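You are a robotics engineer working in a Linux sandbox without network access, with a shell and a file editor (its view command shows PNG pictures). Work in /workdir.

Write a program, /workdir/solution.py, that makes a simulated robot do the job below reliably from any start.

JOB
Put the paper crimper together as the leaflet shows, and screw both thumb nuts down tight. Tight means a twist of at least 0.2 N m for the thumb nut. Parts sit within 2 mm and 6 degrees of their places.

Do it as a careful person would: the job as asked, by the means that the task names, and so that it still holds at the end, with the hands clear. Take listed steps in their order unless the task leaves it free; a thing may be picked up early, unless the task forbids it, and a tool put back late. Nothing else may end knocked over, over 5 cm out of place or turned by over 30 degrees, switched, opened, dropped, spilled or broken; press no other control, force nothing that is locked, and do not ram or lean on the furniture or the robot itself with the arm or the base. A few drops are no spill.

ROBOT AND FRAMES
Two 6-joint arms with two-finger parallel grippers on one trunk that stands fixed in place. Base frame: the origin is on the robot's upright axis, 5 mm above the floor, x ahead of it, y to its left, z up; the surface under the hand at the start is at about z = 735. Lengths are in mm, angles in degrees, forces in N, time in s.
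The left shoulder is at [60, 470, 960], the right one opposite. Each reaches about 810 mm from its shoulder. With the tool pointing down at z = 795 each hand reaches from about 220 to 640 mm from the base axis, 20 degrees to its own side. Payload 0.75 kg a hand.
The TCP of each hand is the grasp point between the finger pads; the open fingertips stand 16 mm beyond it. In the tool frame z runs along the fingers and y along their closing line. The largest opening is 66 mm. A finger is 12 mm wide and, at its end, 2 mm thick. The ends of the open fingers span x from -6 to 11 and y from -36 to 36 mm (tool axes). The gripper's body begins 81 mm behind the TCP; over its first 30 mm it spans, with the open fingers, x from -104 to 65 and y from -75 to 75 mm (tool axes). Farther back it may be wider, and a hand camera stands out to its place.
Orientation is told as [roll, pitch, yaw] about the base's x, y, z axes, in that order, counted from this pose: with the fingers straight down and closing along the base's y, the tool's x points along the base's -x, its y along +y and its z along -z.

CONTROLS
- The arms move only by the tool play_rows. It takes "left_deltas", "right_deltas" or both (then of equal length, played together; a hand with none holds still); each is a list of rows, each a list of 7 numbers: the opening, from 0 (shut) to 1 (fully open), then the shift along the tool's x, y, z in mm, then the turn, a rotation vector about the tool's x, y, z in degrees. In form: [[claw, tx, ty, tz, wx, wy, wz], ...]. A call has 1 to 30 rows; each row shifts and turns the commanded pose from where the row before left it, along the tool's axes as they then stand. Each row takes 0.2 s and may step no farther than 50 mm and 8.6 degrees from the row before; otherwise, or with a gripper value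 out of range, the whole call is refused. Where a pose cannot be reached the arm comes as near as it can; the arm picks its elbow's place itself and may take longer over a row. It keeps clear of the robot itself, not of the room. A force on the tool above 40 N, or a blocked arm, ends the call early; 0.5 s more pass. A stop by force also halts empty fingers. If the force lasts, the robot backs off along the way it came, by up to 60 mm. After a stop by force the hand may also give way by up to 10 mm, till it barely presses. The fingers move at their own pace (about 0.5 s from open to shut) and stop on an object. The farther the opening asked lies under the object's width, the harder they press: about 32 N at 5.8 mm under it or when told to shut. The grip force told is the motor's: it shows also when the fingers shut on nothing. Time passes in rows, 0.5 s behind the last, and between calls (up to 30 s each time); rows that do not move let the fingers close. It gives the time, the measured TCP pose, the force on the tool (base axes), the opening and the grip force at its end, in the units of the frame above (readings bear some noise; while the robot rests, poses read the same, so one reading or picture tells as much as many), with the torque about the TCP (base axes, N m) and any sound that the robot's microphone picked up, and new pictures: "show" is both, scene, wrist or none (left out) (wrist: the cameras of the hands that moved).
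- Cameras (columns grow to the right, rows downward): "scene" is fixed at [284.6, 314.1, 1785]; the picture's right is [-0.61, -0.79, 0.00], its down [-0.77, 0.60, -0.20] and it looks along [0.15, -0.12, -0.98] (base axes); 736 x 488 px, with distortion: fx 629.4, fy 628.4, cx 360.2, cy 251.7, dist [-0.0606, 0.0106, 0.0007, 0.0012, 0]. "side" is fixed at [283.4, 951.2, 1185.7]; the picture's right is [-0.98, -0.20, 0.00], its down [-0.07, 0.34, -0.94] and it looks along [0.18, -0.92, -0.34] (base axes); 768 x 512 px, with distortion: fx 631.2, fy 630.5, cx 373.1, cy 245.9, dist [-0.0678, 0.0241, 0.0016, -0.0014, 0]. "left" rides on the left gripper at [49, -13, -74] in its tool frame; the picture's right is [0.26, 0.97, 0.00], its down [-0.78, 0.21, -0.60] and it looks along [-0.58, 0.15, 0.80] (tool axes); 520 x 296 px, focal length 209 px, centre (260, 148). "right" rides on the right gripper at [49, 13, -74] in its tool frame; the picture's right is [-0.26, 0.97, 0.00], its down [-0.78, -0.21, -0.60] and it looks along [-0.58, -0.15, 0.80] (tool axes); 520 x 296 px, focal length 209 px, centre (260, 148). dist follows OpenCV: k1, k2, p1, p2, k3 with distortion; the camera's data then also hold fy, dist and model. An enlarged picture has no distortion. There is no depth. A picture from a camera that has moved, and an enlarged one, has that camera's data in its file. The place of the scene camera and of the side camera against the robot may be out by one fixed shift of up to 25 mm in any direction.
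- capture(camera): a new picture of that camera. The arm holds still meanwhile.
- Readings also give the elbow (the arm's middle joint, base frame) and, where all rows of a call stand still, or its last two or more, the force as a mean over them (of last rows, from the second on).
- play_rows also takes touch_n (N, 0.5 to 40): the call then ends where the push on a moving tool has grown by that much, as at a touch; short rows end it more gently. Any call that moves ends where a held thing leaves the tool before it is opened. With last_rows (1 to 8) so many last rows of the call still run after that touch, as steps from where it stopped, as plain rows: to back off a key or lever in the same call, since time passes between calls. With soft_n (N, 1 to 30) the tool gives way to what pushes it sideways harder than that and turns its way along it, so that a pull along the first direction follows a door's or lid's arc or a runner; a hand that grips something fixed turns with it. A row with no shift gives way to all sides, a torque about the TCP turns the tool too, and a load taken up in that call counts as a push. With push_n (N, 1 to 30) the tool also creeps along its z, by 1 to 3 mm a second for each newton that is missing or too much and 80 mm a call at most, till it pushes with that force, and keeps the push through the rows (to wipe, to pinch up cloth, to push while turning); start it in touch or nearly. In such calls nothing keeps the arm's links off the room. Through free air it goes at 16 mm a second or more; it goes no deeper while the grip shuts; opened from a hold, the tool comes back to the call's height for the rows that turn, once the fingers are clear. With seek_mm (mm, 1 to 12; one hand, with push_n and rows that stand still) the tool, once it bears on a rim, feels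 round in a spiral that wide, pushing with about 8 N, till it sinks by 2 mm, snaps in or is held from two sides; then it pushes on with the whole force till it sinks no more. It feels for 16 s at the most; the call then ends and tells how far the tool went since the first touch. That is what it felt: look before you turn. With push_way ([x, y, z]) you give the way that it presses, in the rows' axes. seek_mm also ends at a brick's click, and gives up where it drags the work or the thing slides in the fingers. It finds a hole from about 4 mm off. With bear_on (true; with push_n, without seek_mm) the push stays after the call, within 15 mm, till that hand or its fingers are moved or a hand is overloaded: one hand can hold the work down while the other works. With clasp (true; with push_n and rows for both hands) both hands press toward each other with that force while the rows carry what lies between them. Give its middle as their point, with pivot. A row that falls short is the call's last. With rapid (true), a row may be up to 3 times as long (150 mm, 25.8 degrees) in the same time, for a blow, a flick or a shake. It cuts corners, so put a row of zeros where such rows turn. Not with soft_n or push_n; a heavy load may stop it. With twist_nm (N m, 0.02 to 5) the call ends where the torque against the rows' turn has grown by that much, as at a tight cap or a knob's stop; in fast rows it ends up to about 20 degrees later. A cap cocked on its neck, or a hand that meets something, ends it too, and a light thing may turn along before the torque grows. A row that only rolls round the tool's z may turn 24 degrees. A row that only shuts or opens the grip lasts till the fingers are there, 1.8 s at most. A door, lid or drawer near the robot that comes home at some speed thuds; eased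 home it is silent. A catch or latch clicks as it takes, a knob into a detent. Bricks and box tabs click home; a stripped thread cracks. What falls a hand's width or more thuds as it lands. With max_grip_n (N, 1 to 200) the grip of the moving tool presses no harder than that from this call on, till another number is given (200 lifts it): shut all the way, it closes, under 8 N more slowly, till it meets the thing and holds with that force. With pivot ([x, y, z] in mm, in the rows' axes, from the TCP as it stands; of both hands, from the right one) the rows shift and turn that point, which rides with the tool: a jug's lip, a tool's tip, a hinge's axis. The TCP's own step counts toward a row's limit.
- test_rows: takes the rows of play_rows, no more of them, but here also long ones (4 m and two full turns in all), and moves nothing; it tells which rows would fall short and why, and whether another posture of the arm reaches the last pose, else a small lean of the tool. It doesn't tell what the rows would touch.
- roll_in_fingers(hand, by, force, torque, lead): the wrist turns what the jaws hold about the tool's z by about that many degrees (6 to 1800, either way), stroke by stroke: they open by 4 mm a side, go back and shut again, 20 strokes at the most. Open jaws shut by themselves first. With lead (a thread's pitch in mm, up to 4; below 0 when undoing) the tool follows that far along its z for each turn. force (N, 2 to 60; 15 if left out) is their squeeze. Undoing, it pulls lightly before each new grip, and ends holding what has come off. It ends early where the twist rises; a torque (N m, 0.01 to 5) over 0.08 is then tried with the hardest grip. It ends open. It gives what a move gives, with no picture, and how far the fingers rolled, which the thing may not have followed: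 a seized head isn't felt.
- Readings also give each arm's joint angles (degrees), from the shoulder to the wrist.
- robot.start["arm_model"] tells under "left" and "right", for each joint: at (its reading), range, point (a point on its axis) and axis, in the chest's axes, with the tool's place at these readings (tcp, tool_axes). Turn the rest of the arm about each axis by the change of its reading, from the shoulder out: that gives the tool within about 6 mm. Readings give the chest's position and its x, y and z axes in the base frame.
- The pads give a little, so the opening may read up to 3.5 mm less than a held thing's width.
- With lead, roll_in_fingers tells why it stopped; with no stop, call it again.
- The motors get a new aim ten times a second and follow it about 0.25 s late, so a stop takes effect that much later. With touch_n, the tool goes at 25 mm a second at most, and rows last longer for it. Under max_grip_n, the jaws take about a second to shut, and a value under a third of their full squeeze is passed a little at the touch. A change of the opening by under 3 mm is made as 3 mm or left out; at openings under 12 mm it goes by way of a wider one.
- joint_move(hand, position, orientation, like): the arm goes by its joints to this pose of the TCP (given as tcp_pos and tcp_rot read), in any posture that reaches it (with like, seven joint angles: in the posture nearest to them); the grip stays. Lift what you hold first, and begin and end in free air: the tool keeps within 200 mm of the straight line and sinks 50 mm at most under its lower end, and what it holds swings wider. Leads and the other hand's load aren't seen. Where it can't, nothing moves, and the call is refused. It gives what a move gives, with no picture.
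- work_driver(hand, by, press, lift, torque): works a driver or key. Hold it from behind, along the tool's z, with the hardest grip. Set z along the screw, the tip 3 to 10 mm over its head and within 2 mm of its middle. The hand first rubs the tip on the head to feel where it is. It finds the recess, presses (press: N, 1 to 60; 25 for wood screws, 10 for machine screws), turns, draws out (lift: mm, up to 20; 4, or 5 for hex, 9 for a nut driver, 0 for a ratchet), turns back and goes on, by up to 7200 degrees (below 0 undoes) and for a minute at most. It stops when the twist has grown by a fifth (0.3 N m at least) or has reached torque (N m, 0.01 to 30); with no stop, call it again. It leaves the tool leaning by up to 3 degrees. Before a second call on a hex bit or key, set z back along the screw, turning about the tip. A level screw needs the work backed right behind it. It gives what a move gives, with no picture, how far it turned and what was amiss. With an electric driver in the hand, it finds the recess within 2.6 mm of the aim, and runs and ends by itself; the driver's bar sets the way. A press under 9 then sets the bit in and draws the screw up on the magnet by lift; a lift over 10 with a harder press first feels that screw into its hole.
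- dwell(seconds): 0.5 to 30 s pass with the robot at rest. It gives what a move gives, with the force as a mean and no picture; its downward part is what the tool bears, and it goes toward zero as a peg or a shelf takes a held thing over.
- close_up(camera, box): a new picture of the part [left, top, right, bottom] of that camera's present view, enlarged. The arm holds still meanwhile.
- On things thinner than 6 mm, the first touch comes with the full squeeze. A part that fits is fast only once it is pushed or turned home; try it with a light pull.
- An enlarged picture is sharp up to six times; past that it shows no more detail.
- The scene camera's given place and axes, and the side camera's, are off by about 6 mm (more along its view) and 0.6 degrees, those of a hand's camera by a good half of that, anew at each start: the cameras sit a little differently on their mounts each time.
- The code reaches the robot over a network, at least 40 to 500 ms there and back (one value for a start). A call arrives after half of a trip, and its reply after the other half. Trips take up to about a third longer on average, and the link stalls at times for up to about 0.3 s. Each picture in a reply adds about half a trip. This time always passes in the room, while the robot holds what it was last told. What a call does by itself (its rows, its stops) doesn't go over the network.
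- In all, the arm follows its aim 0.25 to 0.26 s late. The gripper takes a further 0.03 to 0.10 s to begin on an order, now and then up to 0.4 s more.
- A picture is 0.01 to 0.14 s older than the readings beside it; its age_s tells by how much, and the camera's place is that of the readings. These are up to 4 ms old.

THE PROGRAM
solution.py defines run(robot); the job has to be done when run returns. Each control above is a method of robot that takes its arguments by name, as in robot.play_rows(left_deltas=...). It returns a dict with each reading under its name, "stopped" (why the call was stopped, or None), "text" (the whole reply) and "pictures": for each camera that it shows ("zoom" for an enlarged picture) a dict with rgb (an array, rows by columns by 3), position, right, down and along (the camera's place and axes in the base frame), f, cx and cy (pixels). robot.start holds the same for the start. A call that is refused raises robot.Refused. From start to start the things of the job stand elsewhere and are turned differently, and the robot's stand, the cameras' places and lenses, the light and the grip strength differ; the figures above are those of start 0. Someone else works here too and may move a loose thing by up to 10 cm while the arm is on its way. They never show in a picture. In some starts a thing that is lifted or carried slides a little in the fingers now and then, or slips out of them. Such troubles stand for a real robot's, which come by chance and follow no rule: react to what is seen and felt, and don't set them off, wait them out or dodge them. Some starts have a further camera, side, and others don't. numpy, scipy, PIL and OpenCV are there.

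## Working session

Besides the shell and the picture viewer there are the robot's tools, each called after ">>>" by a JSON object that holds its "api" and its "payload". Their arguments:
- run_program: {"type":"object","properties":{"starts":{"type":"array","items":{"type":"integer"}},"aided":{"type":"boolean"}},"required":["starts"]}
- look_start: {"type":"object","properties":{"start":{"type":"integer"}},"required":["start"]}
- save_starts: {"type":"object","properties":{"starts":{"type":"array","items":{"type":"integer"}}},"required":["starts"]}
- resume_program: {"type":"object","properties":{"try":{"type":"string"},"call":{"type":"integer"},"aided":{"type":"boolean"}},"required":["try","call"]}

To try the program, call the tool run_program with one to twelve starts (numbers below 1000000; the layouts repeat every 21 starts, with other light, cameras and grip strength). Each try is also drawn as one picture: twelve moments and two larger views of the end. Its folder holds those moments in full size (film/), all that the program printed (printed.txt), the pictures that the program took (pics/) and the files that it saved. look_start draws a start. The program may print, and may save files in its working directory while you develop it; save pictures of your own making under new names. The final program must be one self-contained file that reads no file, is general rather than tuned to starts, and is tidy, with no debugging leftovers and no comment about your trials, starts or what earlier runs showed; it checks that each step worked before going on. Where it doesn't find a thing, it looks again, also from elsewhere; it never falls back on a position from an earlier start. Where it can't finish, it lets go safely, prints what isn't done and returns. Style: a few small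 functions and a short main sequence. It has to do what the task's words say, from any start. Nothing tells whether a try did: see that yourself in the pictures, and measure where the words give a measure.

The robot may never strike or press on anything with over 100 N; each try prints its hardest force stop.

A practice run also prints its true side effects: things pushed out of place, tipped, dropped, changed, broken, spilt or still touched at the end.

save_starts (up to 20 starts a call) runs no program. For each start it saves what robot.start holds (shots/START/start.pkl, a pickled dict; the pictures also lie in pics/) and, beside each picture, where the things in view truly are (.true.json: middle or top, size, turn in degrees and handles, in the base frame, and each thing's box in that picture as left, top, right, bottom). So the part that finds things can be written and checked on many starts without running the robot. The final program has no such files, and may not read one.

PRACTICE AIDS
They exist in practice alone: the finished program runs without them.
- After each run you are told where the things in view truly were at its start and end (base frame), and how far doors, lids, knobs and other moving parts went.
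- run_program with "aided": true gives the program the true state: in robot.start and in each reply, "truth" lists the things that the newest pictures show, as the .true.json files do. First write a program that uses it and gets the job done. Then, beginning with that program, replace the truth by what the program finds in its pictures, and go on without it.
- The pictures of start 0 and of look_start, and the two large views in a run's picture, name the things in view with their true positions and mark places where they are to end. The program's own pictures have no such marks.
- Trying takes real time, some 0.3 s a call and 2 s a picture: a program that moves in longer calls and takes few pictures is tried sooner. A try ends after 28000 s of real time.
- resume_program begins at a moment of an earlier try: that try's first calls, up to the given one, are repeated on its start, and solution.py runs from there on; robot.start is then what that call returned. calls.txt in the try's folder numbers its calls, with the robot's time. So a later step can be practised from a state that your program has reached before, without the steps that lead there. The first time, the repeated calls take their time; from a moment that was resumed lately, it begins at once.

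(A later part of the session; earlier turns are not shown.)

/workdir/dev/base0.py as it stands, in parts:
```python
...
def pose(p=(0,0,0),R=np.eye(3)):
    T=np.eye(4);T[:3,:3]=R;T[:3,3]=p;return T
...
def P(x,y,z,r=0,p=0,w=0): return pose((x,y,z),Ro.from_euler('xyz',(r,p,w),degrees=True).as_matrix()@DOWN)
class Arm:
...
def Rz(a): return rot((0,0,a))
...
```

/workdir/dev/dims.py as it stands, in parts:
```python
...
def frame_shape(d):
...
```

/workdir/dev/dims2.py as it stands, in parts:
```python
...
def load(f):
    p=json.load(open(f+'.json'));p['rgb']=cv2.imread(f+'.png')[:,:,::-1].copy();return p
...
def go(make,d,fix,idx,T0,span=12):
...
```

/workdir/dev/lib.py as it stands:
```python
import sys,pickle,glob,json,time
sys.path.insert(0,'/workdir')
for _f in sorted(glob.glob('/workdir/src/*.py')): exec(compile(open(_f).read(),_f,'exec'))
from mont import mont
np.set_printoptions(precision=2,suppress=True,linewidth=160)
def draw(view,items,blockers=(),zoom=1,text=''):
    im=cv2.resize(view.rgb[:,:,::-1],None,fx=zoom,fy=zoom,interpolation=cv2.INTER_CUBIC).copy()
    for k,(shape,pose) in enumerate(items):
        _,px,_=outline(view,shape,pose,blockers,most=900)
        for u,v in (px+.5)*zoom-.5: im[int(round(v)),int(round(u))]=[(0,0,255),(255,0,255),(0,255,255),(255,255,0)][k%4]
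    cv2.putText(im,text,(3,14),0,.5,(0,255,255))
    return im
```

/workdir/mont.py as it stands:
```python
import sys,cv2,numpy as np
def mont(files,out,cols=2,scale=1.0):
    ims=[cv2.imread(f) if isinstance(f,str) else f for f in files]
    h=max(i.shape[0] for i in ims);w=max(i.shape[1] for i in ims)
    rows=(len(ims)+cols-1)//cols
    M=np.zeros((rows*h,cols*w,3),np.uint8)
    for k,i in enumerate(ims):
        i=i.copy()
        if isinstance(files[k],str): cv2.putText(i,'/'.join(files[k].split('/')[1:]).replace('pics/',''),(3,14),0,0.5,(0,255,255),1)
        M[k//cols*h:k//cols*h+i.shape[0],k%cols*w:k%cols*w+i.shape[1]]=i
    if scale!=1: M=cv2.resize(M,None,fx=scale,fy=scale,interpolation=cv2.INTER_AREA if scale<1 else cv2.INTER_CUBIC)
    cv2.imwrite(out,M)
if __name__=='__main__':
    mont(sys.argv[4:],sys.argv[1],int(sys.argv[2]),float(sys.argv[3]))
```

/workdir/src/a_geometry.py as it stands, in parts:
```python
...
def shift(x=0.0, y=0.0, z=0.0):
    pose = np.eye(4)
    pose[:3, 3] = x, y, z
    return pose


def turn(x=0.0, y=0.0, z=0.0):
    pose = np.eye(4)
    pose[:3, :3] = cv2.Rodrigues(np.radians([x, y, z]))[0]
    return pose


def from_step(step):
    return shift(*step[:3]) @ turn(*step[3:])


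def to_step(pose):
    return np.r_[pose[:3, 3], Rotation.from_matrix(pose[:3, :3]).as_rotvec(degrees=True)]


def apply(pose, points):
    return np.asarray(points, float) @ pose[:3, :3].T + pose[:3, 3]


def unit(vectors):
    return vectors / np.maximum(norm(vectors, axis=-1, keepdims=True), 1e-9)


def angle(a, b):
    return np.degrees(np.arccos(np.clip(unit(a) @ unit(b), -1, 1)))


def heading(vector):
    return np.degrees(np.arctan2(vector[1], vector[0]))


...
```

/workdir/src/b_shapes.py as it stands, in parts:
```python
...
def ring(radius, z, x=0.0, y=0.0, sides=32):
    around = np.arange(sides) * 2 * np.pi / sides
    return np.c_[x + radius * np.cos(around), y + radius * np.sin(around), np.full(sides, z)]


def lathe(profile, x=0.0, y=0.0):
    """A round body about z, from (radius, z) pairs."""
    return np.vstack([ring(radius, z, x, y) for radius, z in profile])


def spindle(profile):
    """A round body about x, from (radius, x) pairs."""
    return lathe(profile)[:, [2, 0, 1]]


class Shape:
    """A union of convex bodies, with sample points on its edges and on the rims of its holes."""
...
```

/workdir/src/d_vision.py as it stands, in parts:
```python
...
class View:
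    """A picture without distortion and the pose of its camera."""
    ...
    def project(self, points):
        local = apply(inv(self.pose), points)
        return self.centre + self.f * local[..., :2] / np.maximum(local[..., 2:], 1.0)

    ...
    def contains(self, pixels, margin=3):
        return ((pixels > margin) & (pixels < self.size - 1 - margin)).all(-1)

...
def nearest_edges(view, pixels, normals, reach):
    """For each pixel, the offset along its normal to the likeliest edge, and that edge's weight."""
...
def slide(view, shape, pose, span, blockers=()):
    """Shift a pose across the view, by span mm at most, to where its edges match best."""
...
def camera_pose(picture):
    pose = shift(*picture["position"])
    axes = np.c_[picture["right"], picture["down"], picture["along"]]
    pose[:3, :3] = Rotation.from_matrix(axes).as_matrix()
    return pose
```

View /workdir/v/a.png

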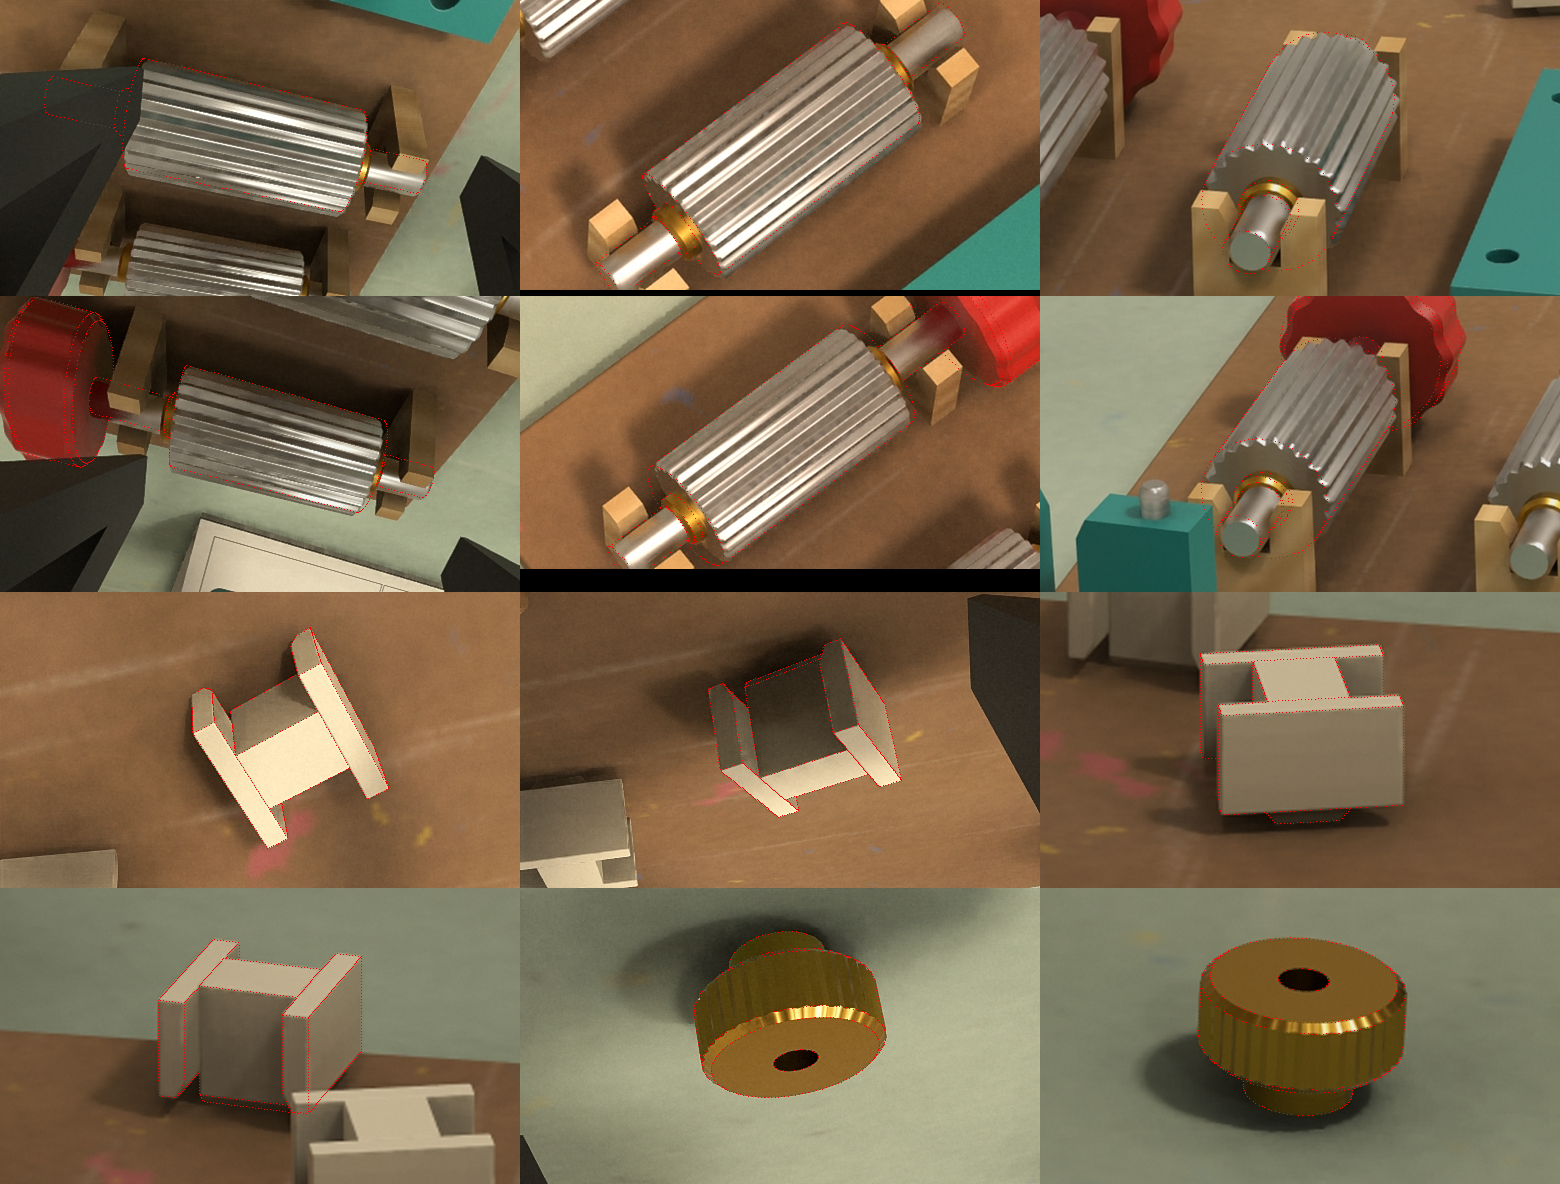

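```bash
cd /workdir
cat > solution.py <<'E'
import sys; sys.path.insert(0,'/workdir/dev')
from base0 import *
import time
def run(robot):
    sys.stdout=open('out.txt','w')
    L=Arm(robot,'left');R=Arm(robot,'right');log=[]
    def shot(tag,cam,box=None,A=None):
        r=robot.capture(camera=cam) if box is None else robot.close_up(camera=cam,box=box)
        p=list(r['pictures'].values())[0]
        log.append(dict(tag=tag,cam=cam,pic=p,read={k:v for k,v in (A.r if A else {}).items() if k!='pictures'}))
        return p
    def far(cam,X,half):
        p=robot.start['pictures'][cam]
        d=np.array(X)-p['position'];z=d@p['along'];u=p['cx']+p['f']*(d@p['right'])/z;v=p['cy']+p['f']*(d@p['down'])/z;h=half*p['f']/z
        shot('grip',cam,[int(u-h),max(0,int(v-h)),int(u+h),int(v+h)],L)
    R.go(P(300,-400,950))
    L.go(P(380,300,900,-15,0,10));far('side',(400,300,990),140);far('side',(380,300,940),60)
    L.go(P(380,300,900,-15,0,10)@pose(R=Rz(90)));far('side',(400,300,990),140);far('side',(380,300,940),60)
    L.go(P(380,300,900,-15,0,10)@pose(R=Rz(-80)));L.claw=.3;L.go(P(380,300,900,-15,0,10)@pose(R=Rz(-90)));far('side',(400,300,990),140);far('side',(380,300,940),60)
    L.go(P(300,500,900,0,0,0))
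    for c in (1,.75,.5,.3):
        L.claw=c;L.go(L.cmd);L.go(L.cmd);shot('fing','left',[150,50,370,176],L);shot('fing','left',None,L)
    L.claw=1
    L.go(P(540,288,920))
    for k in range(6):
        L.go(P(540,288,920)@pose(R=Rz(-90+36*k)));shot('roll','left',[100,0,420,182],L)
    # touch on the table
    L.claw=0
    L.go(P(400,300,920));L.go(P(400,300,775))
    for tn in (3,6):
        r=robot.play_rows(left_deltas=[[0,0,0,3,0,0,0]]*15,touch_n=tn);print(r['text'],r['stopped'])
        r=robot.play_rows(left_deltas=[[0,0,0,0,0,0,0]]*2);print(r['left_tcp_pos'],r['left_contact_force'])
        r=robot.play_rows(left_deltas=[[0,0,0,-10,0,0,0]]*2);print(r['left_tcp_pos'],r['left_contact_force'])
    r=robot.joint_move(hand='left',position=[400,300,765],orientation=[0,0,0]);print(r['left_tcp_pos'],r['left_contact_force'])
    for i in range(18):
        r=robot.play_rows(left_deltas=[[0,0,0,3,0,0,0],[0]*7,[0]*7]);print(762-3*i,r['left_tcp_pos'],r['left_tcp_rot'],r['left_mean force'],r['left_wrist_torque'],r['stopped'])
        if r['stopped']: break
    pickle.dump(log,open('log.pkl','wb'))
    r=robot.play_rows(left_deltas=[[0,0,0,-30,0,0,0]]*4)
    # frame: lift and shift by the near post of the left upright
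    L.claw=.6;L.cmd=P(500,330,920,0,0,-4);L.r=robot.joint_move(hand='left',position=[500,330,920],orientation=[0,0,-4])
    L.go(P(565,330,900,0,0,-4));L.go(P(547,330,815,0,0,-4));L.claw=0;L.go(L.cmd);L.go(L.cmd);print(L.r['left_width'],L.r['left_contact_force'])
    for i in range(4):
        L.go(pose((-20,0,0))@L.cmd,step=5);print(L.r['left_contact_force'],robot.capture(camera='side')['truth'][0])
    for i in range(6):
        L.go(pose((0,0,6))@L.cmd,step=5);print(L.r['left_contact_force'],robot.capture(camera='side')['truth'][0])
    L.go(pose((0,0,-36))@L.cmd,step=3);L.claw=.6;L.go(L.cmd);L.go(pose((0,0,100))@L.cmd)
    sys.stdout.flush()
E
```

```text
(no output)
```

>>> {"api": "run_program", "payload": {"starts": [0], "aided": true}}

```text
start 0: the program ran to its end; ended at 100 s after 88 calls; force stops 1, the hardest at 42 N; side effects: none; picture: runs/007_start0/film.png
truly, at the start (base frame, mm): crimper frame middle [562.0, 288.0, 794.0], turned -94.0 degrees; drive roller middle [565.0, 66.0, 767.0], turned 87.0 degrees; upper roller middle [500.0, 76.0, 767.0], turned -84.0 degrees; bearing block middle [497.0, -111.0, 751.0], turned -7.0 degrees; bearing block middle [472.0, -69.0, 751.0], turned -72.0 degrees; top plate middle [432.0, 70.0, 759.0], turned -90.0 degrees; thumb nut middle [315.0, 104.0, 743.0], turned -107.0 degrees; thumb nut middle [344.0, -187.0, 743.0], turned -148.0 degrees; crimper parts board middle [506.0, 6.0, 755.0], turned -90.0 degrees; crimper leaflet middle [793.0, 250.0, 868.0], turned -97.0 degrees
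truly, at the end (base frame, mm): crimper frame middle [527.0, 298.0, 794.0], turned -84.0 degrees; drive roller middle [565.0, 66.0, 767.0], turned 87.0 degrees; upper roller middle [500.0, 76.0, 767.0], turned -84.0 degrees; bearing block middle [497.0, -111.0, 751.0], turned -7.0 degrees; bearing block middle [472.0, -69.0, 751.0], turned -72.0 degrees; top plate middle [432.0, 70.0, 759.0], turned -90.0 degrees; thumb nut middle [315.0, 104.0, 743.0], turned -107.0 degrees; thumb nut middle [344.0, -187.0, 743.0], turned -148.0 degrees; crimper leaflet middle [793.0, 250.0, 868.0], turned -97.0 degrees; crimper parts board middle [506.0, 6.0, 755.0], turned -90.0 degrees
```

```bash
cd /workdir; D=$(ls -d runs/* | tail -1); tail -n +23 $D/out.txt | grep -v '^right\|^chest\|elbow' | cut -c1-170; python3 - <<E
import pickle,cv2
from mont import mont
L=pickle.load(open('$D/log.pkl','rb'))
mont([l['pic']['rgb'][:,100:668,::-1].copy() for l in [L[i] for i in (0,2,4,1,3,5)]],'v/a.png',3,.9)
E
```

```text
  go left 6 53.2 [400. 300. 775.] [403.6, 299.2, 779.4] [-0.2, -0.6, 0.3] [26.5, 25.7, 0.0, 113.1, 0.0, 40.7, 26.8] []
time: 54.7
left_tcp_pos: [402.2, 299.1, 770.0]
left_tcp_rot: [-0.2, -0.2, 0.2]
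left_contact_force: [5.0, -3.5, -4.3]
left_wrist_torque: [-0.1, -0.33, 0.0]
left_width: 0.0
left_grasp_force: 25.1
left_joint angles: [26.5, 27.0, 0.0, 113.1, 0.1, 39.7, 26.6]
left joints allow a turn about the tool's z of: [200.0, -150.0]
stopped in row 4 (left hand): the force on the tool changed by as much as was asked; the commanded pose now lies on the row's line, as far along as the tool got stopped i
[401.2, 300.9, 770.2] [3.0, 0.0, -2.9]
[396.4, 303.3, 782.7] [-2.2, 1.2, -6.8]
time: 58.5
left_tcp_pos: [400.9, 300.9, 781.5]
left_tcp_rot: [0.3, 0.1, 0.3]
left_contact_force: [-1.9, 0.4, -2.2]
left_wrist_torque: [-0.21, -0.32, 0.03]
left_width: 0.0
left_grasp_force: 25.0
left_joint angles: [26.5, 25.4, 0.0, 113.1, -0.3, 41.8, 27.0]
left joints allow a turn about the tool's z of: [200.0, -150.0]
stopped in row 6 (left hand): the force on the tool changed by as much as was asked; the commanded pose now lies on the row's line, as far along as the tool got stopped i
[400.8, 301.0, 781.5] [-2.4, 1.2, -1.9]
[395.6, 303.2, 793.3] [-3.2, 1.8, -7.6]
[400.1, 299.7, 765.5] [4.4, -2.3, 5.0]
762 [399.0, 300.2, 761.1] [0.0, 0.2, 0.0] [2.95, -1.67, 4.31] [0.07, 0.16, 0.01] None
759 [398.0, 300.6, 756.7] [0.2, 0.5, -0.1] [0.77, -0.86, 4.34] [0.17, 0.32, 0.02] None
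756 [398.5, 300.5, 755.1] [0.1, 0.3, -0.1] [4.1, -2.0, 4.74] [0.19, 0.3, -0.02] None
753 [398.1, 300.8, 751.7] [0.2, 0.5, -0.1] [1.65, -0.5, 4.73] [0.21, 0.35, 0.0] None
750 [397.8, 300.8, 750.6] [0.2, 0.5, -0.1] [-2.16, 0.9, 10.86] [0.21, 0.33, 0.02] None
747 [397.9, 300.8, 750.5] [0.2, 0.5, -0.1] [-4.53, 2.53, 18.29] [0.26, 0.46, 0.08] None
744 [398.0, 300.8, 750.4] [0.1, 0.4, -0.1] [-6.75, 3.45, 23.94] [0.25, 0.53, 0.07] None
741 [398.1, 300.8, 750.3] [0.1, 0.4, -0.1] [-9.98, 4.71, 30.85] [0.36, 0.59, 0.02] None
738 [398.2, 299.2, 750.7] [-0.2, 0.4, -0.1] [-12.77, 6.64, 36.02] [-0.23, -0.3, 0.1] stopped in row 3 (left hand): the force on the tool passed its limit at 42 N (the rea
  go left 3 76.3 [565. 330. 900.] [560.1, 329.1, 891.7] [0.3, 1.1, -4.0] [15.8, 38.0, 0.0, 65.2, -0.1, 78.0, 11.8] ['stops so far: 1, the hardest at 42 N']
  go left 4 77.7 [547. 330. 815.] [545.6, 332.0, 813.9] [0.2, 0.6, -4.1] [15.9, 40.4, 0.0, 76.6, -0.1, 63.6, 11.9] ['stops so far: 1, the hardest at 42 N']
  go left 1 78.8 [547. 330. 815.] [545.0, 329.0, 812.7] [0.0, 0.5, -4.2] [16.2, 40.4, 0.0, 76.9, 0.1, 63.2, 11.9] ['stops so far: 1, the hardest at 42 N']
  go left 1 79.5 [547. 330. 815.] [545.0, 329.0, 812.7] [0.0, 0.5, -4.2] [16.2, 40.4, 0.0, 76.9, 0.1, 63.2, 11.9] ['stops so far: 1, the hardest at 42 N']
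11.9 [5.0, -2.7, 4.7]
  go left 5 81.2 [527. 330. 815.] [535.8, 330.7, 811.6] [-0.2, -1.0, -3.4] [16.3, 38.0, 0.0, 81.7, 0.0, 59.3, 12.9] ['stops so far: 1, the hardest at 42 N']
[31.0, -8.7, 1.6] {'name': 'crimper frame', 'centre': [557.0, 291.0, 794.0], 'size': [160.0, 110.0, 118.0], 'yaw': -92.0, 'tilt': 0, 'foot_top_z': [735.0, 853.0]}
  go left 5 83.0 [507. 330. 815.] [513.5, 333.4, 808.6] [0.1, -0.4, -3.6] [16.8, 35.0, 0.0, 88.0, -0.2, 56.6, 13.3] ['stops so far: 1, the hardest at 42 N']
[28.3, -6.2, 0.3] {'name': 'crimper frame', 'centre': [542.0, 295.0, 794.0], 'size': [160.0, 110.0, 118.0], 'yaw': -90.0, 'tilt': 0, 'foot_top_z': [735.0, 853.0]}
  go left 4 84.5 [487. 330. 815.] [491.0, 335.2, 805.5] [0.3, 0.3, -3.6] [17.5, 32.3, 0.0, 93.8, -0.3, 54.3, 14.1] ['stops so far: 1, the hardest at 42 N']
[26.1, -4.7, 0.5] {'name': 'crimper frame', 'centre': [528.0, 298.0, 794.0], 'size': [160.0, 110.0, 118.0], 'yaw': -85.0, 'tilt': 0, 'foot_top_z': [735.0, 853.0]}
  go left 4 86.6 [467. 330. 815.] [462.4, 333.6, 798.3] [0.7, 2.4, -4.2] [18.7, 30.2, 0.0, 99.5, 0.0, 52.9, 14.5] ['stops so far: 1, the hardest at 42 N', 'stopped in row
[-2.1, 0.7, 0.2] {'name': 'crimper frame', 'centre': [527.0, 298.0, 794.0], 'size': [160.0, 110.0, 118.0], 'yaw': -84.0, 'tilt': 0, 'foot_top_z': [735.0, 853.0]}
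  go left 2 87.8 [467. 330. 821.] [459.5, 334.5, 798.6] [0.9, 3.2, -4.2] [18.7, 30.2, 0.0, 99.5, 0.0, 53.7, 14.5] ['stops so far: 1, the hardest at 42 N']
[-6.0, 2.6, -3.7] {'name': 'crimper frame', 'centre': [527.0, 298.0, 794.0], 'size': [160.0, 110.0, 118.0], 'yaw': -84.0, 'tilt': 0, 'foot_top_z': [735.0, 853.0]}
  go left 2 89.0 [467. 330. 827.] [457.5, 335.3, 799.4] [1.1, 3.9, -4.2] [18.8, 30.2, 0.0, 99.3, 0.0, 54.6, 14.5] ['stops so far: 1, the hardest at 42 N']
[-4.3, 1.3, -6.9] {'name': 'crimper frame', 'centre': [527.0, 298.0, 794.0], 'size': [160.0, 110.0, 118.0], 'yaw': -84.0, 'tilt': 0, 'foot_top_z': [735.0, 853.0]}
  go left 2 90.2 [467. 330. 833.] [457.6, 335.3, 804.3] [1.1, 4.0, -4.2] [18.8, 29.7, 0.0, 99.0, 0.0, 55.5, 14.5] ['stops so far: 1, the hardest at 42 N']
[-3.1, 1.7, -7.5] {'name': 'crimper frame', 'centre': [527.0, 298.0, 794.0], 'size': [160.0, 110.0, 118.0], 'yaw': -84.0, 'tilt': 0, 'foot_top_z': [735.0, 853.0]}
  go left 2 91.4 [467. 330. 839.] [457.9, 335.0, 810.5] [1.1, 4.0, -4.2] [18.8, 29.0, 0.0, 98.7, 0.0, 56.5, 14.5] ['stops so far: 1, the hardest at 42 N']
[-2.7, 0.9, -6.6] {'name': 'crimper frame', 'centre': [527.0, 298.0, 794.0], 'size': [160.0, 110.0, 118.0], 'yaw': -84.0, 'tilt': 0, 'foot_top_z': [735.0, 853.0]}
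  go left 2 92.6 [467. 330. 845.] [458.1, 335.0, 815.9] [1.1, 4.1, -4.1] [18.8, 28.5, 0.0, 98.5, 0.0, 57.4, 14.5] ['stops so far: 1, the hardest at 42 N']
[-2.8, 0.4, -7.6] {'name': 'crimper frame', 'centre': [527.0, 298.0, 794.0], 'size': [160.0, 110.0, 118.0], 'yaw': -84.0, 'tilt': 0, 'foot_top_z': [735.0, 853.0]}
  go left 2 93.8 [467. 330. 851.] [458.5, 334.6, 822.3] [1.1, 4.0, -4.2] [18.8, 27.8, 0.0, 98.2, 0.0, 58.2, 14.5] ['stops so far: 1, the hardest at 42 N']
[-2.9, 2.1, -7.0] {'name': 'crimper frame', 'centre': [527.0, 298.0, 794.0], 'size': [160.0, 110.0, 118.0], 'yaw': -84.0, 'tilt': 0, 'foot_top_z': [735.0, 853.0]}
  go left 12 97.0 [467. 330. 815.] [465.3, 332.3, 806.4] [0.5, 1.7, -4.2] [18.8, 29.4, 0.0, 99.0, 0.0, 53.4, 14.6] ['stops so far: 1, the hardest at 42 N']
  go left 1 98.4 [467. 330. 815.] [465.4, 332.6, 806.5] [0.5, 1.6, -4.2] [18.8, 29.4, 0.0, 99.0, -0.1, 53.4, 14.6] ['stops so far: 1, the hardest at 42 N']
  go left 4 99.8 [467. 330. 915.] [462.1, 333.4, 884.4] [1.1, 3.9, -4.2] [18.8, 22.3, 0.0, 93.6, 0.0, 68.1, 14.6] ['stops so far: 1, the hardest at 42 N']
```

View /workdir/v/a.png

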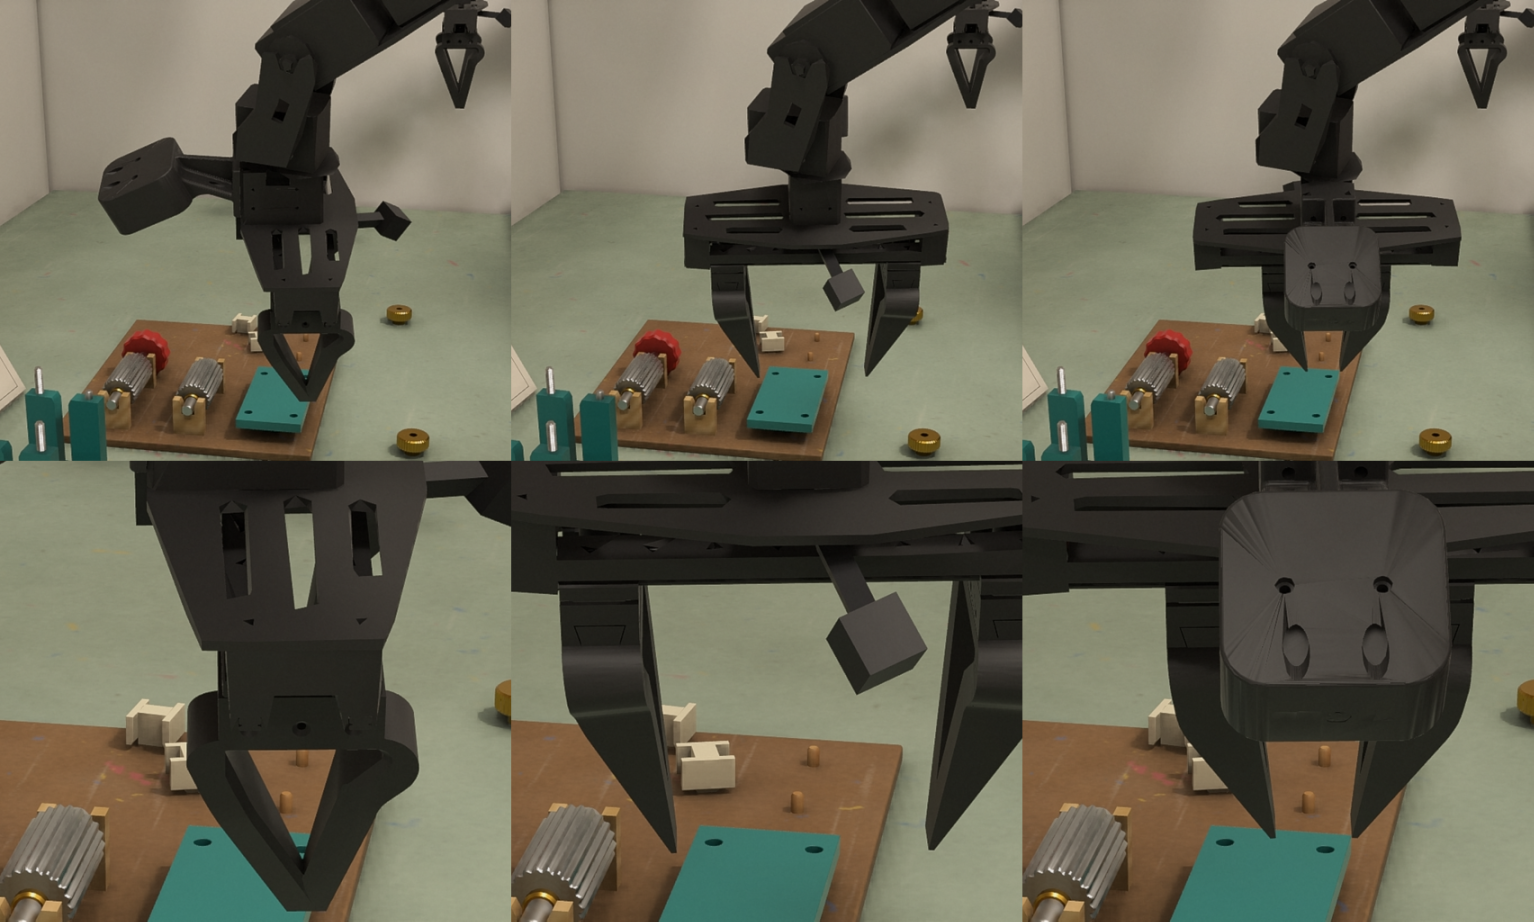

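```bash
cd /workdir
cd dev; cat > fing.py <<'E'
from dims import *
L7=pickle.load(open('/workdir/runs/007_start0/log.pkl','rb'))
def tcp(r,h):
    T=shift(*r[h+'_tcp_pos']);T[:3,:3]=Rotation.from_euler('xyz',r[h+'_tcp_rot'],degrees=True).as_matrix();return T@DOWN
S=frame_shape(dict(r=12,bx=79.6,by=54.6,z0=.7,z1=17.3,xi=34,xo=46,sl=5.33,w=28,zs=42,zt=98,cz=4,cy=2,sr=3,sz=118,sx=40,sy=19,pr=2.85,pz=104))
T0=shift(562,288,735)@turn(z=-94);D=[]
for l in L7:
    if l['tag']=='roll':
        v=View(l['pic'],camera_pose(l['pic']));p,s=fit([v],S,slide(v,S,T0,20));print(s,to_step(inv(T0)@p));D.append((tcp(l['read'],'left'),v.pose,p))
def res(x):
    return np.concatenate([to_step(inv(T0@from_step(x[4:]))@T@from_step([x[0],x[1],0,x[2],x[3],0])@inv(T)@p) for T,C,p in D])
r=least_squares(res,np.zeros(10));print(r.x,r.fun.reshape(-1,6).std(0));E=from_step([r.x[0],r.x[1],0,r.x[2],r.x[3],0])
def corners(d):
    return np.array([[d[0],d[2],16],[d[1],d[2],16],[d[0],d[3],16],[d[1],d[3],16],[d[4],d[6],-20],[d[5],d[6],-20],[d[7],d[9],-20],[d[8],d[9],-20]])
def hand(d,w): return Shape([(corners(d)+(0,w/2,0))*(1,s,1) for s in(-1,1)],.5)
d=np.array([-6,6,0,2,-22,22,5,-22,22,18.])
F=[l for l in L7 if l['tag']=='fing']
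V=[View(l['pic'],E@inv(tcp(l['read'],'left'))@camera_pose(l['pic'])) for l in F];W=[l['read']['left_width'] for l in F]
print(W)
mont([draw(v,[(hand(d,w),np.eye(4))],zoom=1.4) for v,w in list(zip(V,W))[::2]],'/workdir/v/a.png',2)
E
python3 fing.py
```

```text
0.7599813207203927 [-0.12  3.69 -1.95  1.21  1.15 -0.56]
0.818787427507094 [-0.64  2.58 -1.78  1.27  0.97 -0.53]
0.7855421808555996 [-1.92  2.4  -1.84  1.23  0.94 -0.59]
0.8364800500451407 [-3.16  3.11 -2.35  1.43  0.82 -0.58]
0.813460083407733 [-3.69  3.7  -2.37  1.08  0.75 -0.61]
0.826364648323836 [-4.19  4.87 -2.38  1.02  0.98 -0.5 ]
[-2.27 -1.37 -0.19  0.13 -1.98  4.38 -2.13  1.13  1.03 -0.56] [0.15 0.17 0.2  0.12 0.06 0.04]
[66.0, 66.0, 49.8, 49.8, 33.0, 33.0, 19.8, 19.8]
```

View /workdir/v/a.png

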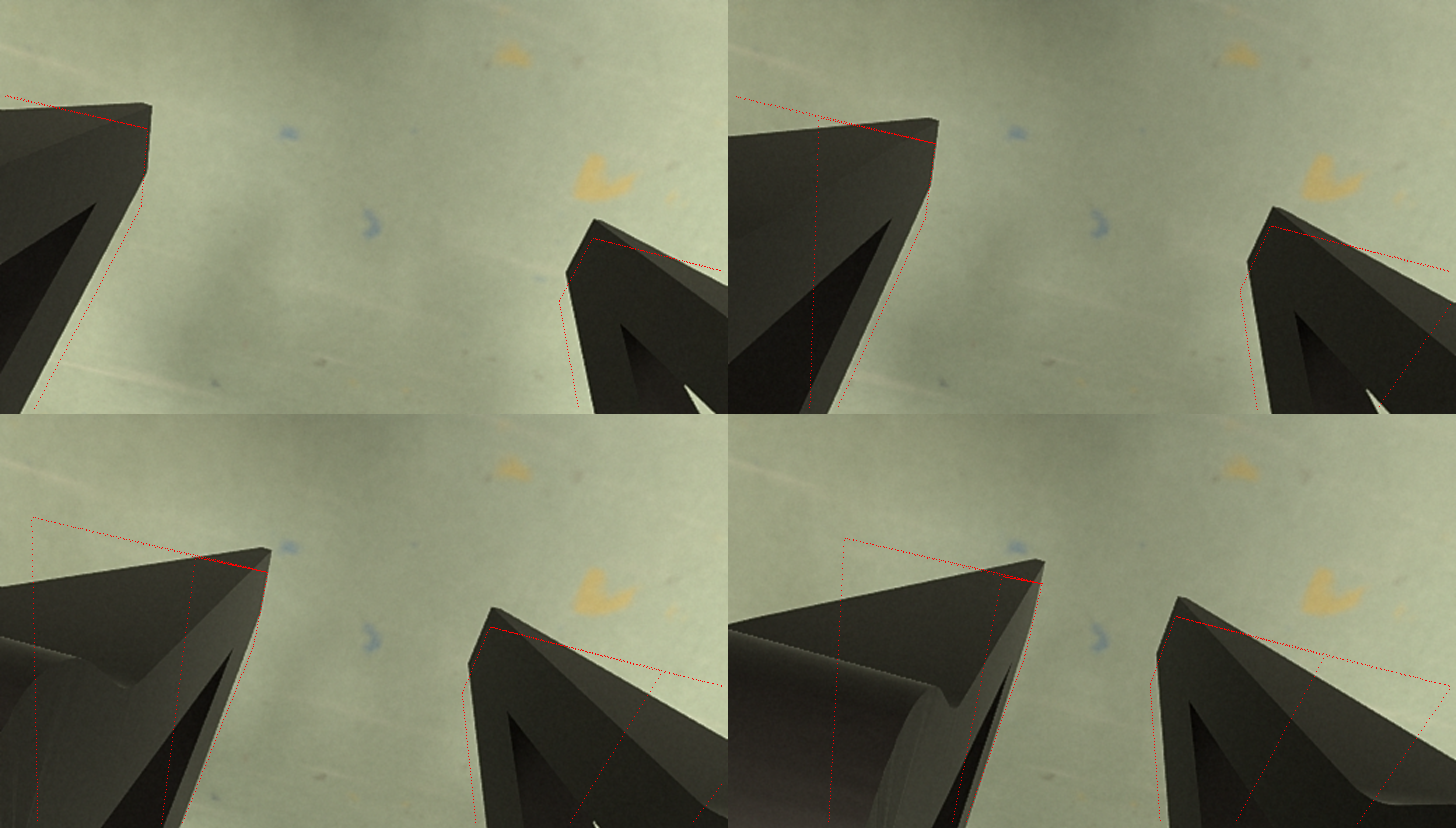

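```bash
cd /workdir/dev; cat >> fing.py <<'E'
# polyline: outer near base, outer near tip, inner near tip, inner far tip, inner far base ; + inner near base
def poly(x):
    return np.array([[x[0],x[1],-10],[x[2],x[3],16],[x[2],x[4],16],[x[5],x[4],16],[x[6],x[7],-10]])
def pts(x,w):
    p=poly(x)+(0,w/2,0);P=[];Tn=[]
    for s in(-1,1):
        q=p*(1,s,1)
        for a,b,n in zip(q,q[1:],(30,3,20,30)):
            t=np.linspace(.08,.92,n)[:,None];P.append(a+(b-a)*t);Tn.append(np.tile(unit(b-a),(n,1)))
    return np.vstack(P)+(0,x[9],x[8]),np.vstack(Tn)
x=np.array([18,13,9.5,1.3,0,-1,-12,3.5,0,0.])
for reach in (20,14,10,6,4,3,2,2):
    obs=[]
    for v,w in list(zip(V,W))[::2]:
        P,Tn=pts(x,w);px=v.project(P);n=unit(v.project(P+.1*Tn)-px)[:,::-1]*(1,-1);o,wt=nearest_edges(v,px,n,reach);obs.append((v,w,px+o[:,None]*n,n,wt*v.contains(px)))
    r=least_squares(lambda x:np.concatenate([((v.project(pts(x,w)[0])-t)*n).sum(1)*wt for v,w,t,n,wt in obs]),x,loss='cauchy',f_scale=reach/4);x=r.x
    print(x,np.median(abs(r.fun)))
from collections import defaultdict
F1=np.array([[x[2],x[4],16],[x[5],x[4],16],[x[2],x[3],16],[x[5],x[3],16]]);F2=np.array([[x[0],x[7],-10],[x[6],x[7],-10],[x[0],x[1],-10],[x[6],x[1],-10]])
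def full(w):
    f=[np.vstack([F1,F1+(F2-F1)*36/26]),np.vstack([F1+(F2-F1)*36/26,box((-28,35),(6,28),(-30,-42)),box((-22,24),(10,30),[-62])])]
    return Shape([(b+(0,w/2,0))*(1,s,1) for s in(-1,1) for b in f]+[box((-28,28),(-75,75),(-62,-82)),box((-105,-45),(-26,26),(-65,-125)),box((42,64),(-25,-3),(-68,-92)),box((-25,25),(-25,25),(-80,-200))],1)
ims=[]
for l in [L7[i] for i in(0,1,3)]:
    v=View(l['pic'],camera_pose(l['pic']));T=shift(-12,3,14)@tcp(l['read'],'left');Sf=full(l['read']['left_width']);S2=Shape(Sf.bodies[0:3:2],.5)
    T=fit([v],S2,slide(v,S2,T,15),slack=(3,3,3,1,1,1))[0];ims.append(draw(v,[(Sf,T)])[:,100:668])
mont(ims,'/workdir/v/a.png',3)
E
python3 fing.py | tail -3
```

```text
[ 12.81  14.82   8.17   1.97  -0.05  -1.77 -11.31   2.64   2.17  -0.18] 0.25069564695576396
[ 12.81  14.76   8.11   2.05  -0.04  -1.78 -11.32   2.64   2.19  -0.17] 0.23337700048998783
[ 12.81  14.76   8.11   2.07  -0.04  -1.79 -11.32   2.64   2.19  -0.17] 0.23072982079929868
```

View /workdir/v/a.png

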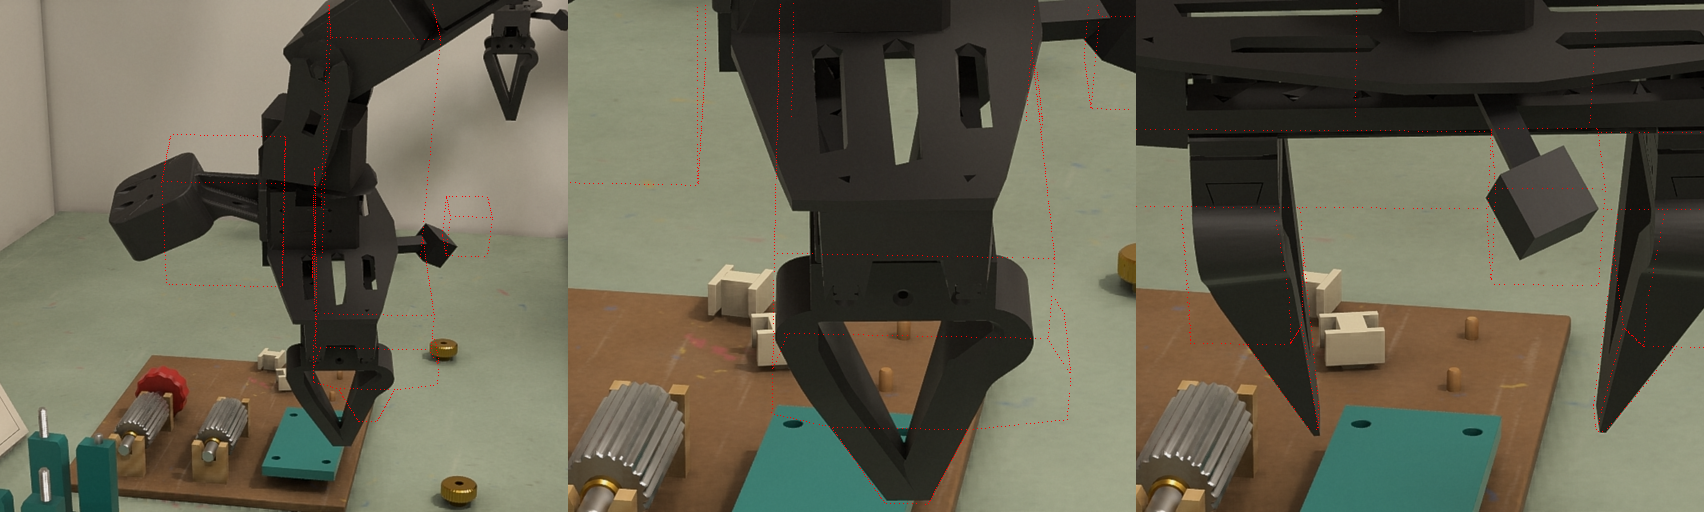

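```bash
cd /workdir
cat > src/c_models.py <<'E'
# ---------------------------------------------------------------- the parts and the gripper

POST_TOP = 98.0
STUDS = [(40.0, 19.0), (-40.0, -19.0)]
TIP = np.array([3.15, 0.0, 16.0])
FULL_OPENING = 66.0


def frame_shape():
    bodies = [np.vstack([lathe([(12, 0.7), (12, 16.6), (10.8, 17.9)], x, y)
                         for x, y in product((-67.8, 67.8), (-42.8, 42.8))])]
    for x, y in STUDS:
        xs = (x - 6, x + 6)
        bodies += [np.vstack([box(xs, (5.33 * s, 28 * s), (17.9, 94)), box(xs, (7.3 * s, 28 * s), [POST_TOP])])
                   for s in (-1, 1)]
        bodies += [box(xs, (-5.33, 5.33), (17.9, 42)),
                   lathe([(3, POST_TOP), (3, 116.8), (1.8, 118)], x, y),
                   lathe([(2.85, POST_TOP), (2.85, 102.8), (2, 104)], x, -y)]
    return Shape(bodies, 1.0)


def roller_shape(knob):
    bodies = [spindle([(14.5, -30), (14.5, 30)])]
    for s in (-1, 1):
        bodies += [spindle([(6.4, 30 * s), (6.4, 32.3 * s), (5.35, 33.3 * s)]),
                   spindle([(5, 33.3 * s), (5, 54.5 if knob and s > 0 else 50 * s)])]
    return Shape(bodies + knob * [spindle([(19.3, 54.5), (20.8, 56), (20.8, 69.2), (19.3, 70.7)])], 1.0)


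def block_shape():
    web = np.vstack([box((-6.4, 6.4), (-5, 5), (-6.7, 8)), box((-6.4, 6.4), (-4, 4), [-8])])
    flanges = [np.vstack([box((6.4 * s, 9.83 * s), (-11, 11), (-2.5, 8)), box((7.55 * s, 9.83 * s), (-11, 11), [-4.9])])
               for s in (-1, 1)]
    return Shape([web] + flanges, 0.5)


def plate_shape():
    rims = [(ring(3.35, 4 * s, x, y), UP * s) for x, y, s in product((-40, 40), (-19, 19), (-1, 1))]
    return Shape([box((-55, 55), (-27, 27), (-4, 4))], 0.8, rims)


def nut_shape():
    bodies = [lathe([(11.7, 8), (12.8, 7), (12.8, -0.9), (11.7, -1.9)]), lathe([(6.9, -1.9), (6.9, -7.8)])]
    return Shape(bodies, 0.5, [(ring(3.16, 8), UP), (ring(3.16, -7.8), -UP)])


def finger_shape(side):
    waist = box((-16.8, 15.6), (4.2, 22.1), [-25])
    wedge = np.vstack([box((-1.8, 8.1), (0, 2.07), [16]), waist])
    knuckle = np.vstack([waist, box((-25, 25), (6, 28), [-40]), box((-25, 29), (7, 28), [-50]),
                         box((-20, 22), (9, 28), [-65])])
    return Shape([wedge * (1, side, 1), knuckle * (1, side, 1)], 0.5)


FRAME, BLOCK, PLATE, NUT = frame_shape(), block_shape(), plate_shape(), nut_shape()
DRIVE_ROLLER, UPPER_ROLLER = roller_shape(knob=True), roller_shape(knob=False)
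FINGERS = {side: finger_shape(side) for side in (-1, 1)}


def fingers(tool, opening):
    return [(shape, tool @ shift(y=side * opening / 2)) for side, shape in FINGERS.items()]
E
cat > dev/kin.py <<'E'
from lib import *
def tcp(r,h):
    T=shift(*r[h+'_tcp_pos']);T[:3,:3]=Rotation.from_euler('xyz',r[h+'_tcp_rot'],degrees=True).as_matrix();return T@DOWN
def fk(q,s=-1):
    return shift(60,-s*470,960)@turn(z=s*q[0])@turn(y=q[1])@shift(59.6,0,300)@turn(y=q[2])@shift(z=300)@turn(z=s*q[3])@turn(y=q[4])@turn(z=s*q[5])@shift(z=199.7)
def ik(T,s=-1):
    w=apply(T,(0,0,-199.7))-(60,-s*470,960);U=np.hypot(59.6,300);a0=np.degrees(np.arctan2(59.6,300));d=norm(w)
    bend=np.degrees(np.arccos((d*d-U*U-300**2)/(2*U*300)));q1=angle(w,UP)-np.degrees(np.arccos((d*d+U*U-300**2)/(2*U*d)))-a0
    M=(inv(turn(z=heading(w))@turn(y=q1+bend+a0))@T)[:3,:3];a,b,c=Rotation.from_matrix(M).as_euler('ZYZ',degrees=True)
    return np.array([s*heading(w),q1,bend+a0,s*a,b,s*c])
E
cat > solution.py <<'E'
import sys; sys.path.insert(0,'/workdir/dev')
from kin import *
def run(robot):
    log=[];fr=robot.start['truth'][0];assert fr['name']=='crimper frame'
    T0=shift(fr['centre'][0],fr['centre'][1],fr['foot_top_z'][0])@turn(z=fr['yaw'])
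    p=[fr['centre'][0]-15,fr['centre'][1],fr['centre'][2]+115]
    robot.joint_move(hand='right',position=[300,-400,980],orientation=[0,0,0])
    robot.joint_move(hand='left',position=[p[0],p[1],p[2]+60],orientation=[0,0,0])
    robot.joint_move(hand='left',position=p,orientation=[0,0,0]);st={'T':shift(*p)@DOWN};q0=ik(st['T'])
    def go(tag,qs,pic=True):
        rows=[]
        for q in qs:
            T=fk(q);rows.append([1.,*map(float,to_step(inv(st['T'])@T))]);st['T']=T
        r=robot.play_rows(left_deltas=rows)
        if not pic: return
        pc=robot.close_up(camera='left',box=[120,10,400,170])['pictures']['zoom']
        v=View(pc,camera_pose(pc));X=st.get('X');X,s=fit([v],FRAME,slide(v,FRAME,T0,20) if X is None else X,fingers(tcp(r,'left'),60));st['X']=X
        log.append(dict(tag=tag,cmd=qs[-1],tcp=tcp(r,'left'),cam=v.pose,X=X,s=s,F=r['left_contact_force'],M=r['left_wrist_torque'],T0=T0))
    sp=np.array([.03,.08,.08,.05,.05,.05])
    for k in list(range(35))+list(range(35,-5,-1)): go('ramp',[q0+sp*k])
    for sg in (1,-1):
      for k in range(6): go('rep%d'%sg,[q0-sg*np.array([.5,2,2,1,1,1])*f for f in (1,1,.66,.33,.1,0)])
    for k in range(8):
        go('x',[q0+np.random.default_rng(k).uniform(-1.5,1.5,6)]*2,False)
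        go('dith',[q0+np.array([.3,1,1,.5,.5,.5])*f*(-1)**i for i,f in enumerate(np.linspace(1.3,0,12))])
    pickle.dump(log,open('log.pkl','wb'))
E
cat > dev/plot1.py <<'E'
from kin import *
ims=[]
for D in sorted(glob.glob('/workdir/runs/*'))[-3:]:
    L=pickle.load(open(D+'/log.pkl','rb'));Ctool=np.mean([inv(l['tcp'])@l['cam'] for l in L],0)
    cmd=np.array([l['cmd'] for l in L]);q=np.array([ik(l['cam']@inv(Ctool)) for l in L]);qt=np.array([ik(L[0]['X']@inv(l['X'])@l['cam']@inv(Ctool)) for l in L])
    print(D,cmd[0],'err',to_step(inv(L[0]['T0'])@L[0]['X']),min(l['s'] for l in L))
    for tag in('rep1','rep-1','dith'):
        i=[k for k,l in enumerate(L) if l['tag']==tag];e=np.array([L[k]['tcp'][:3,3]-fk(L[k]['cmd'])[:3,3] for k in i]);et=np.array([(L[0]['X']@inv(L[k]['X'])@L[k]['tcp'])[:3,3]-fk(L[k]['cmd'])[:3,3] for k in i])
        print(tag,(q-cmd)[i].mean(0),e.mean(0),e.std(0),'true',et.mean(0),et.std(0))
    for j in range(5):
        im=np.full((300,330,3),255,np.uint8);n=75;c=cmd[:n,j]-cmd[0,j];sc=200/(np.ptp(c))
        for a,col in((cmd,(0,0,0)),(q,(255,0,0)),(qt,(0,0,255))):
            for k in range(n): cv2.circle(im,(10+4*k,int(235-sc*(a[k,j]-cmd[0,j]))),1,col,-1)
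        ims.append(im)
mont(ims,'/workdir/v/a.png',5)
E
```

```text
(no output)
```

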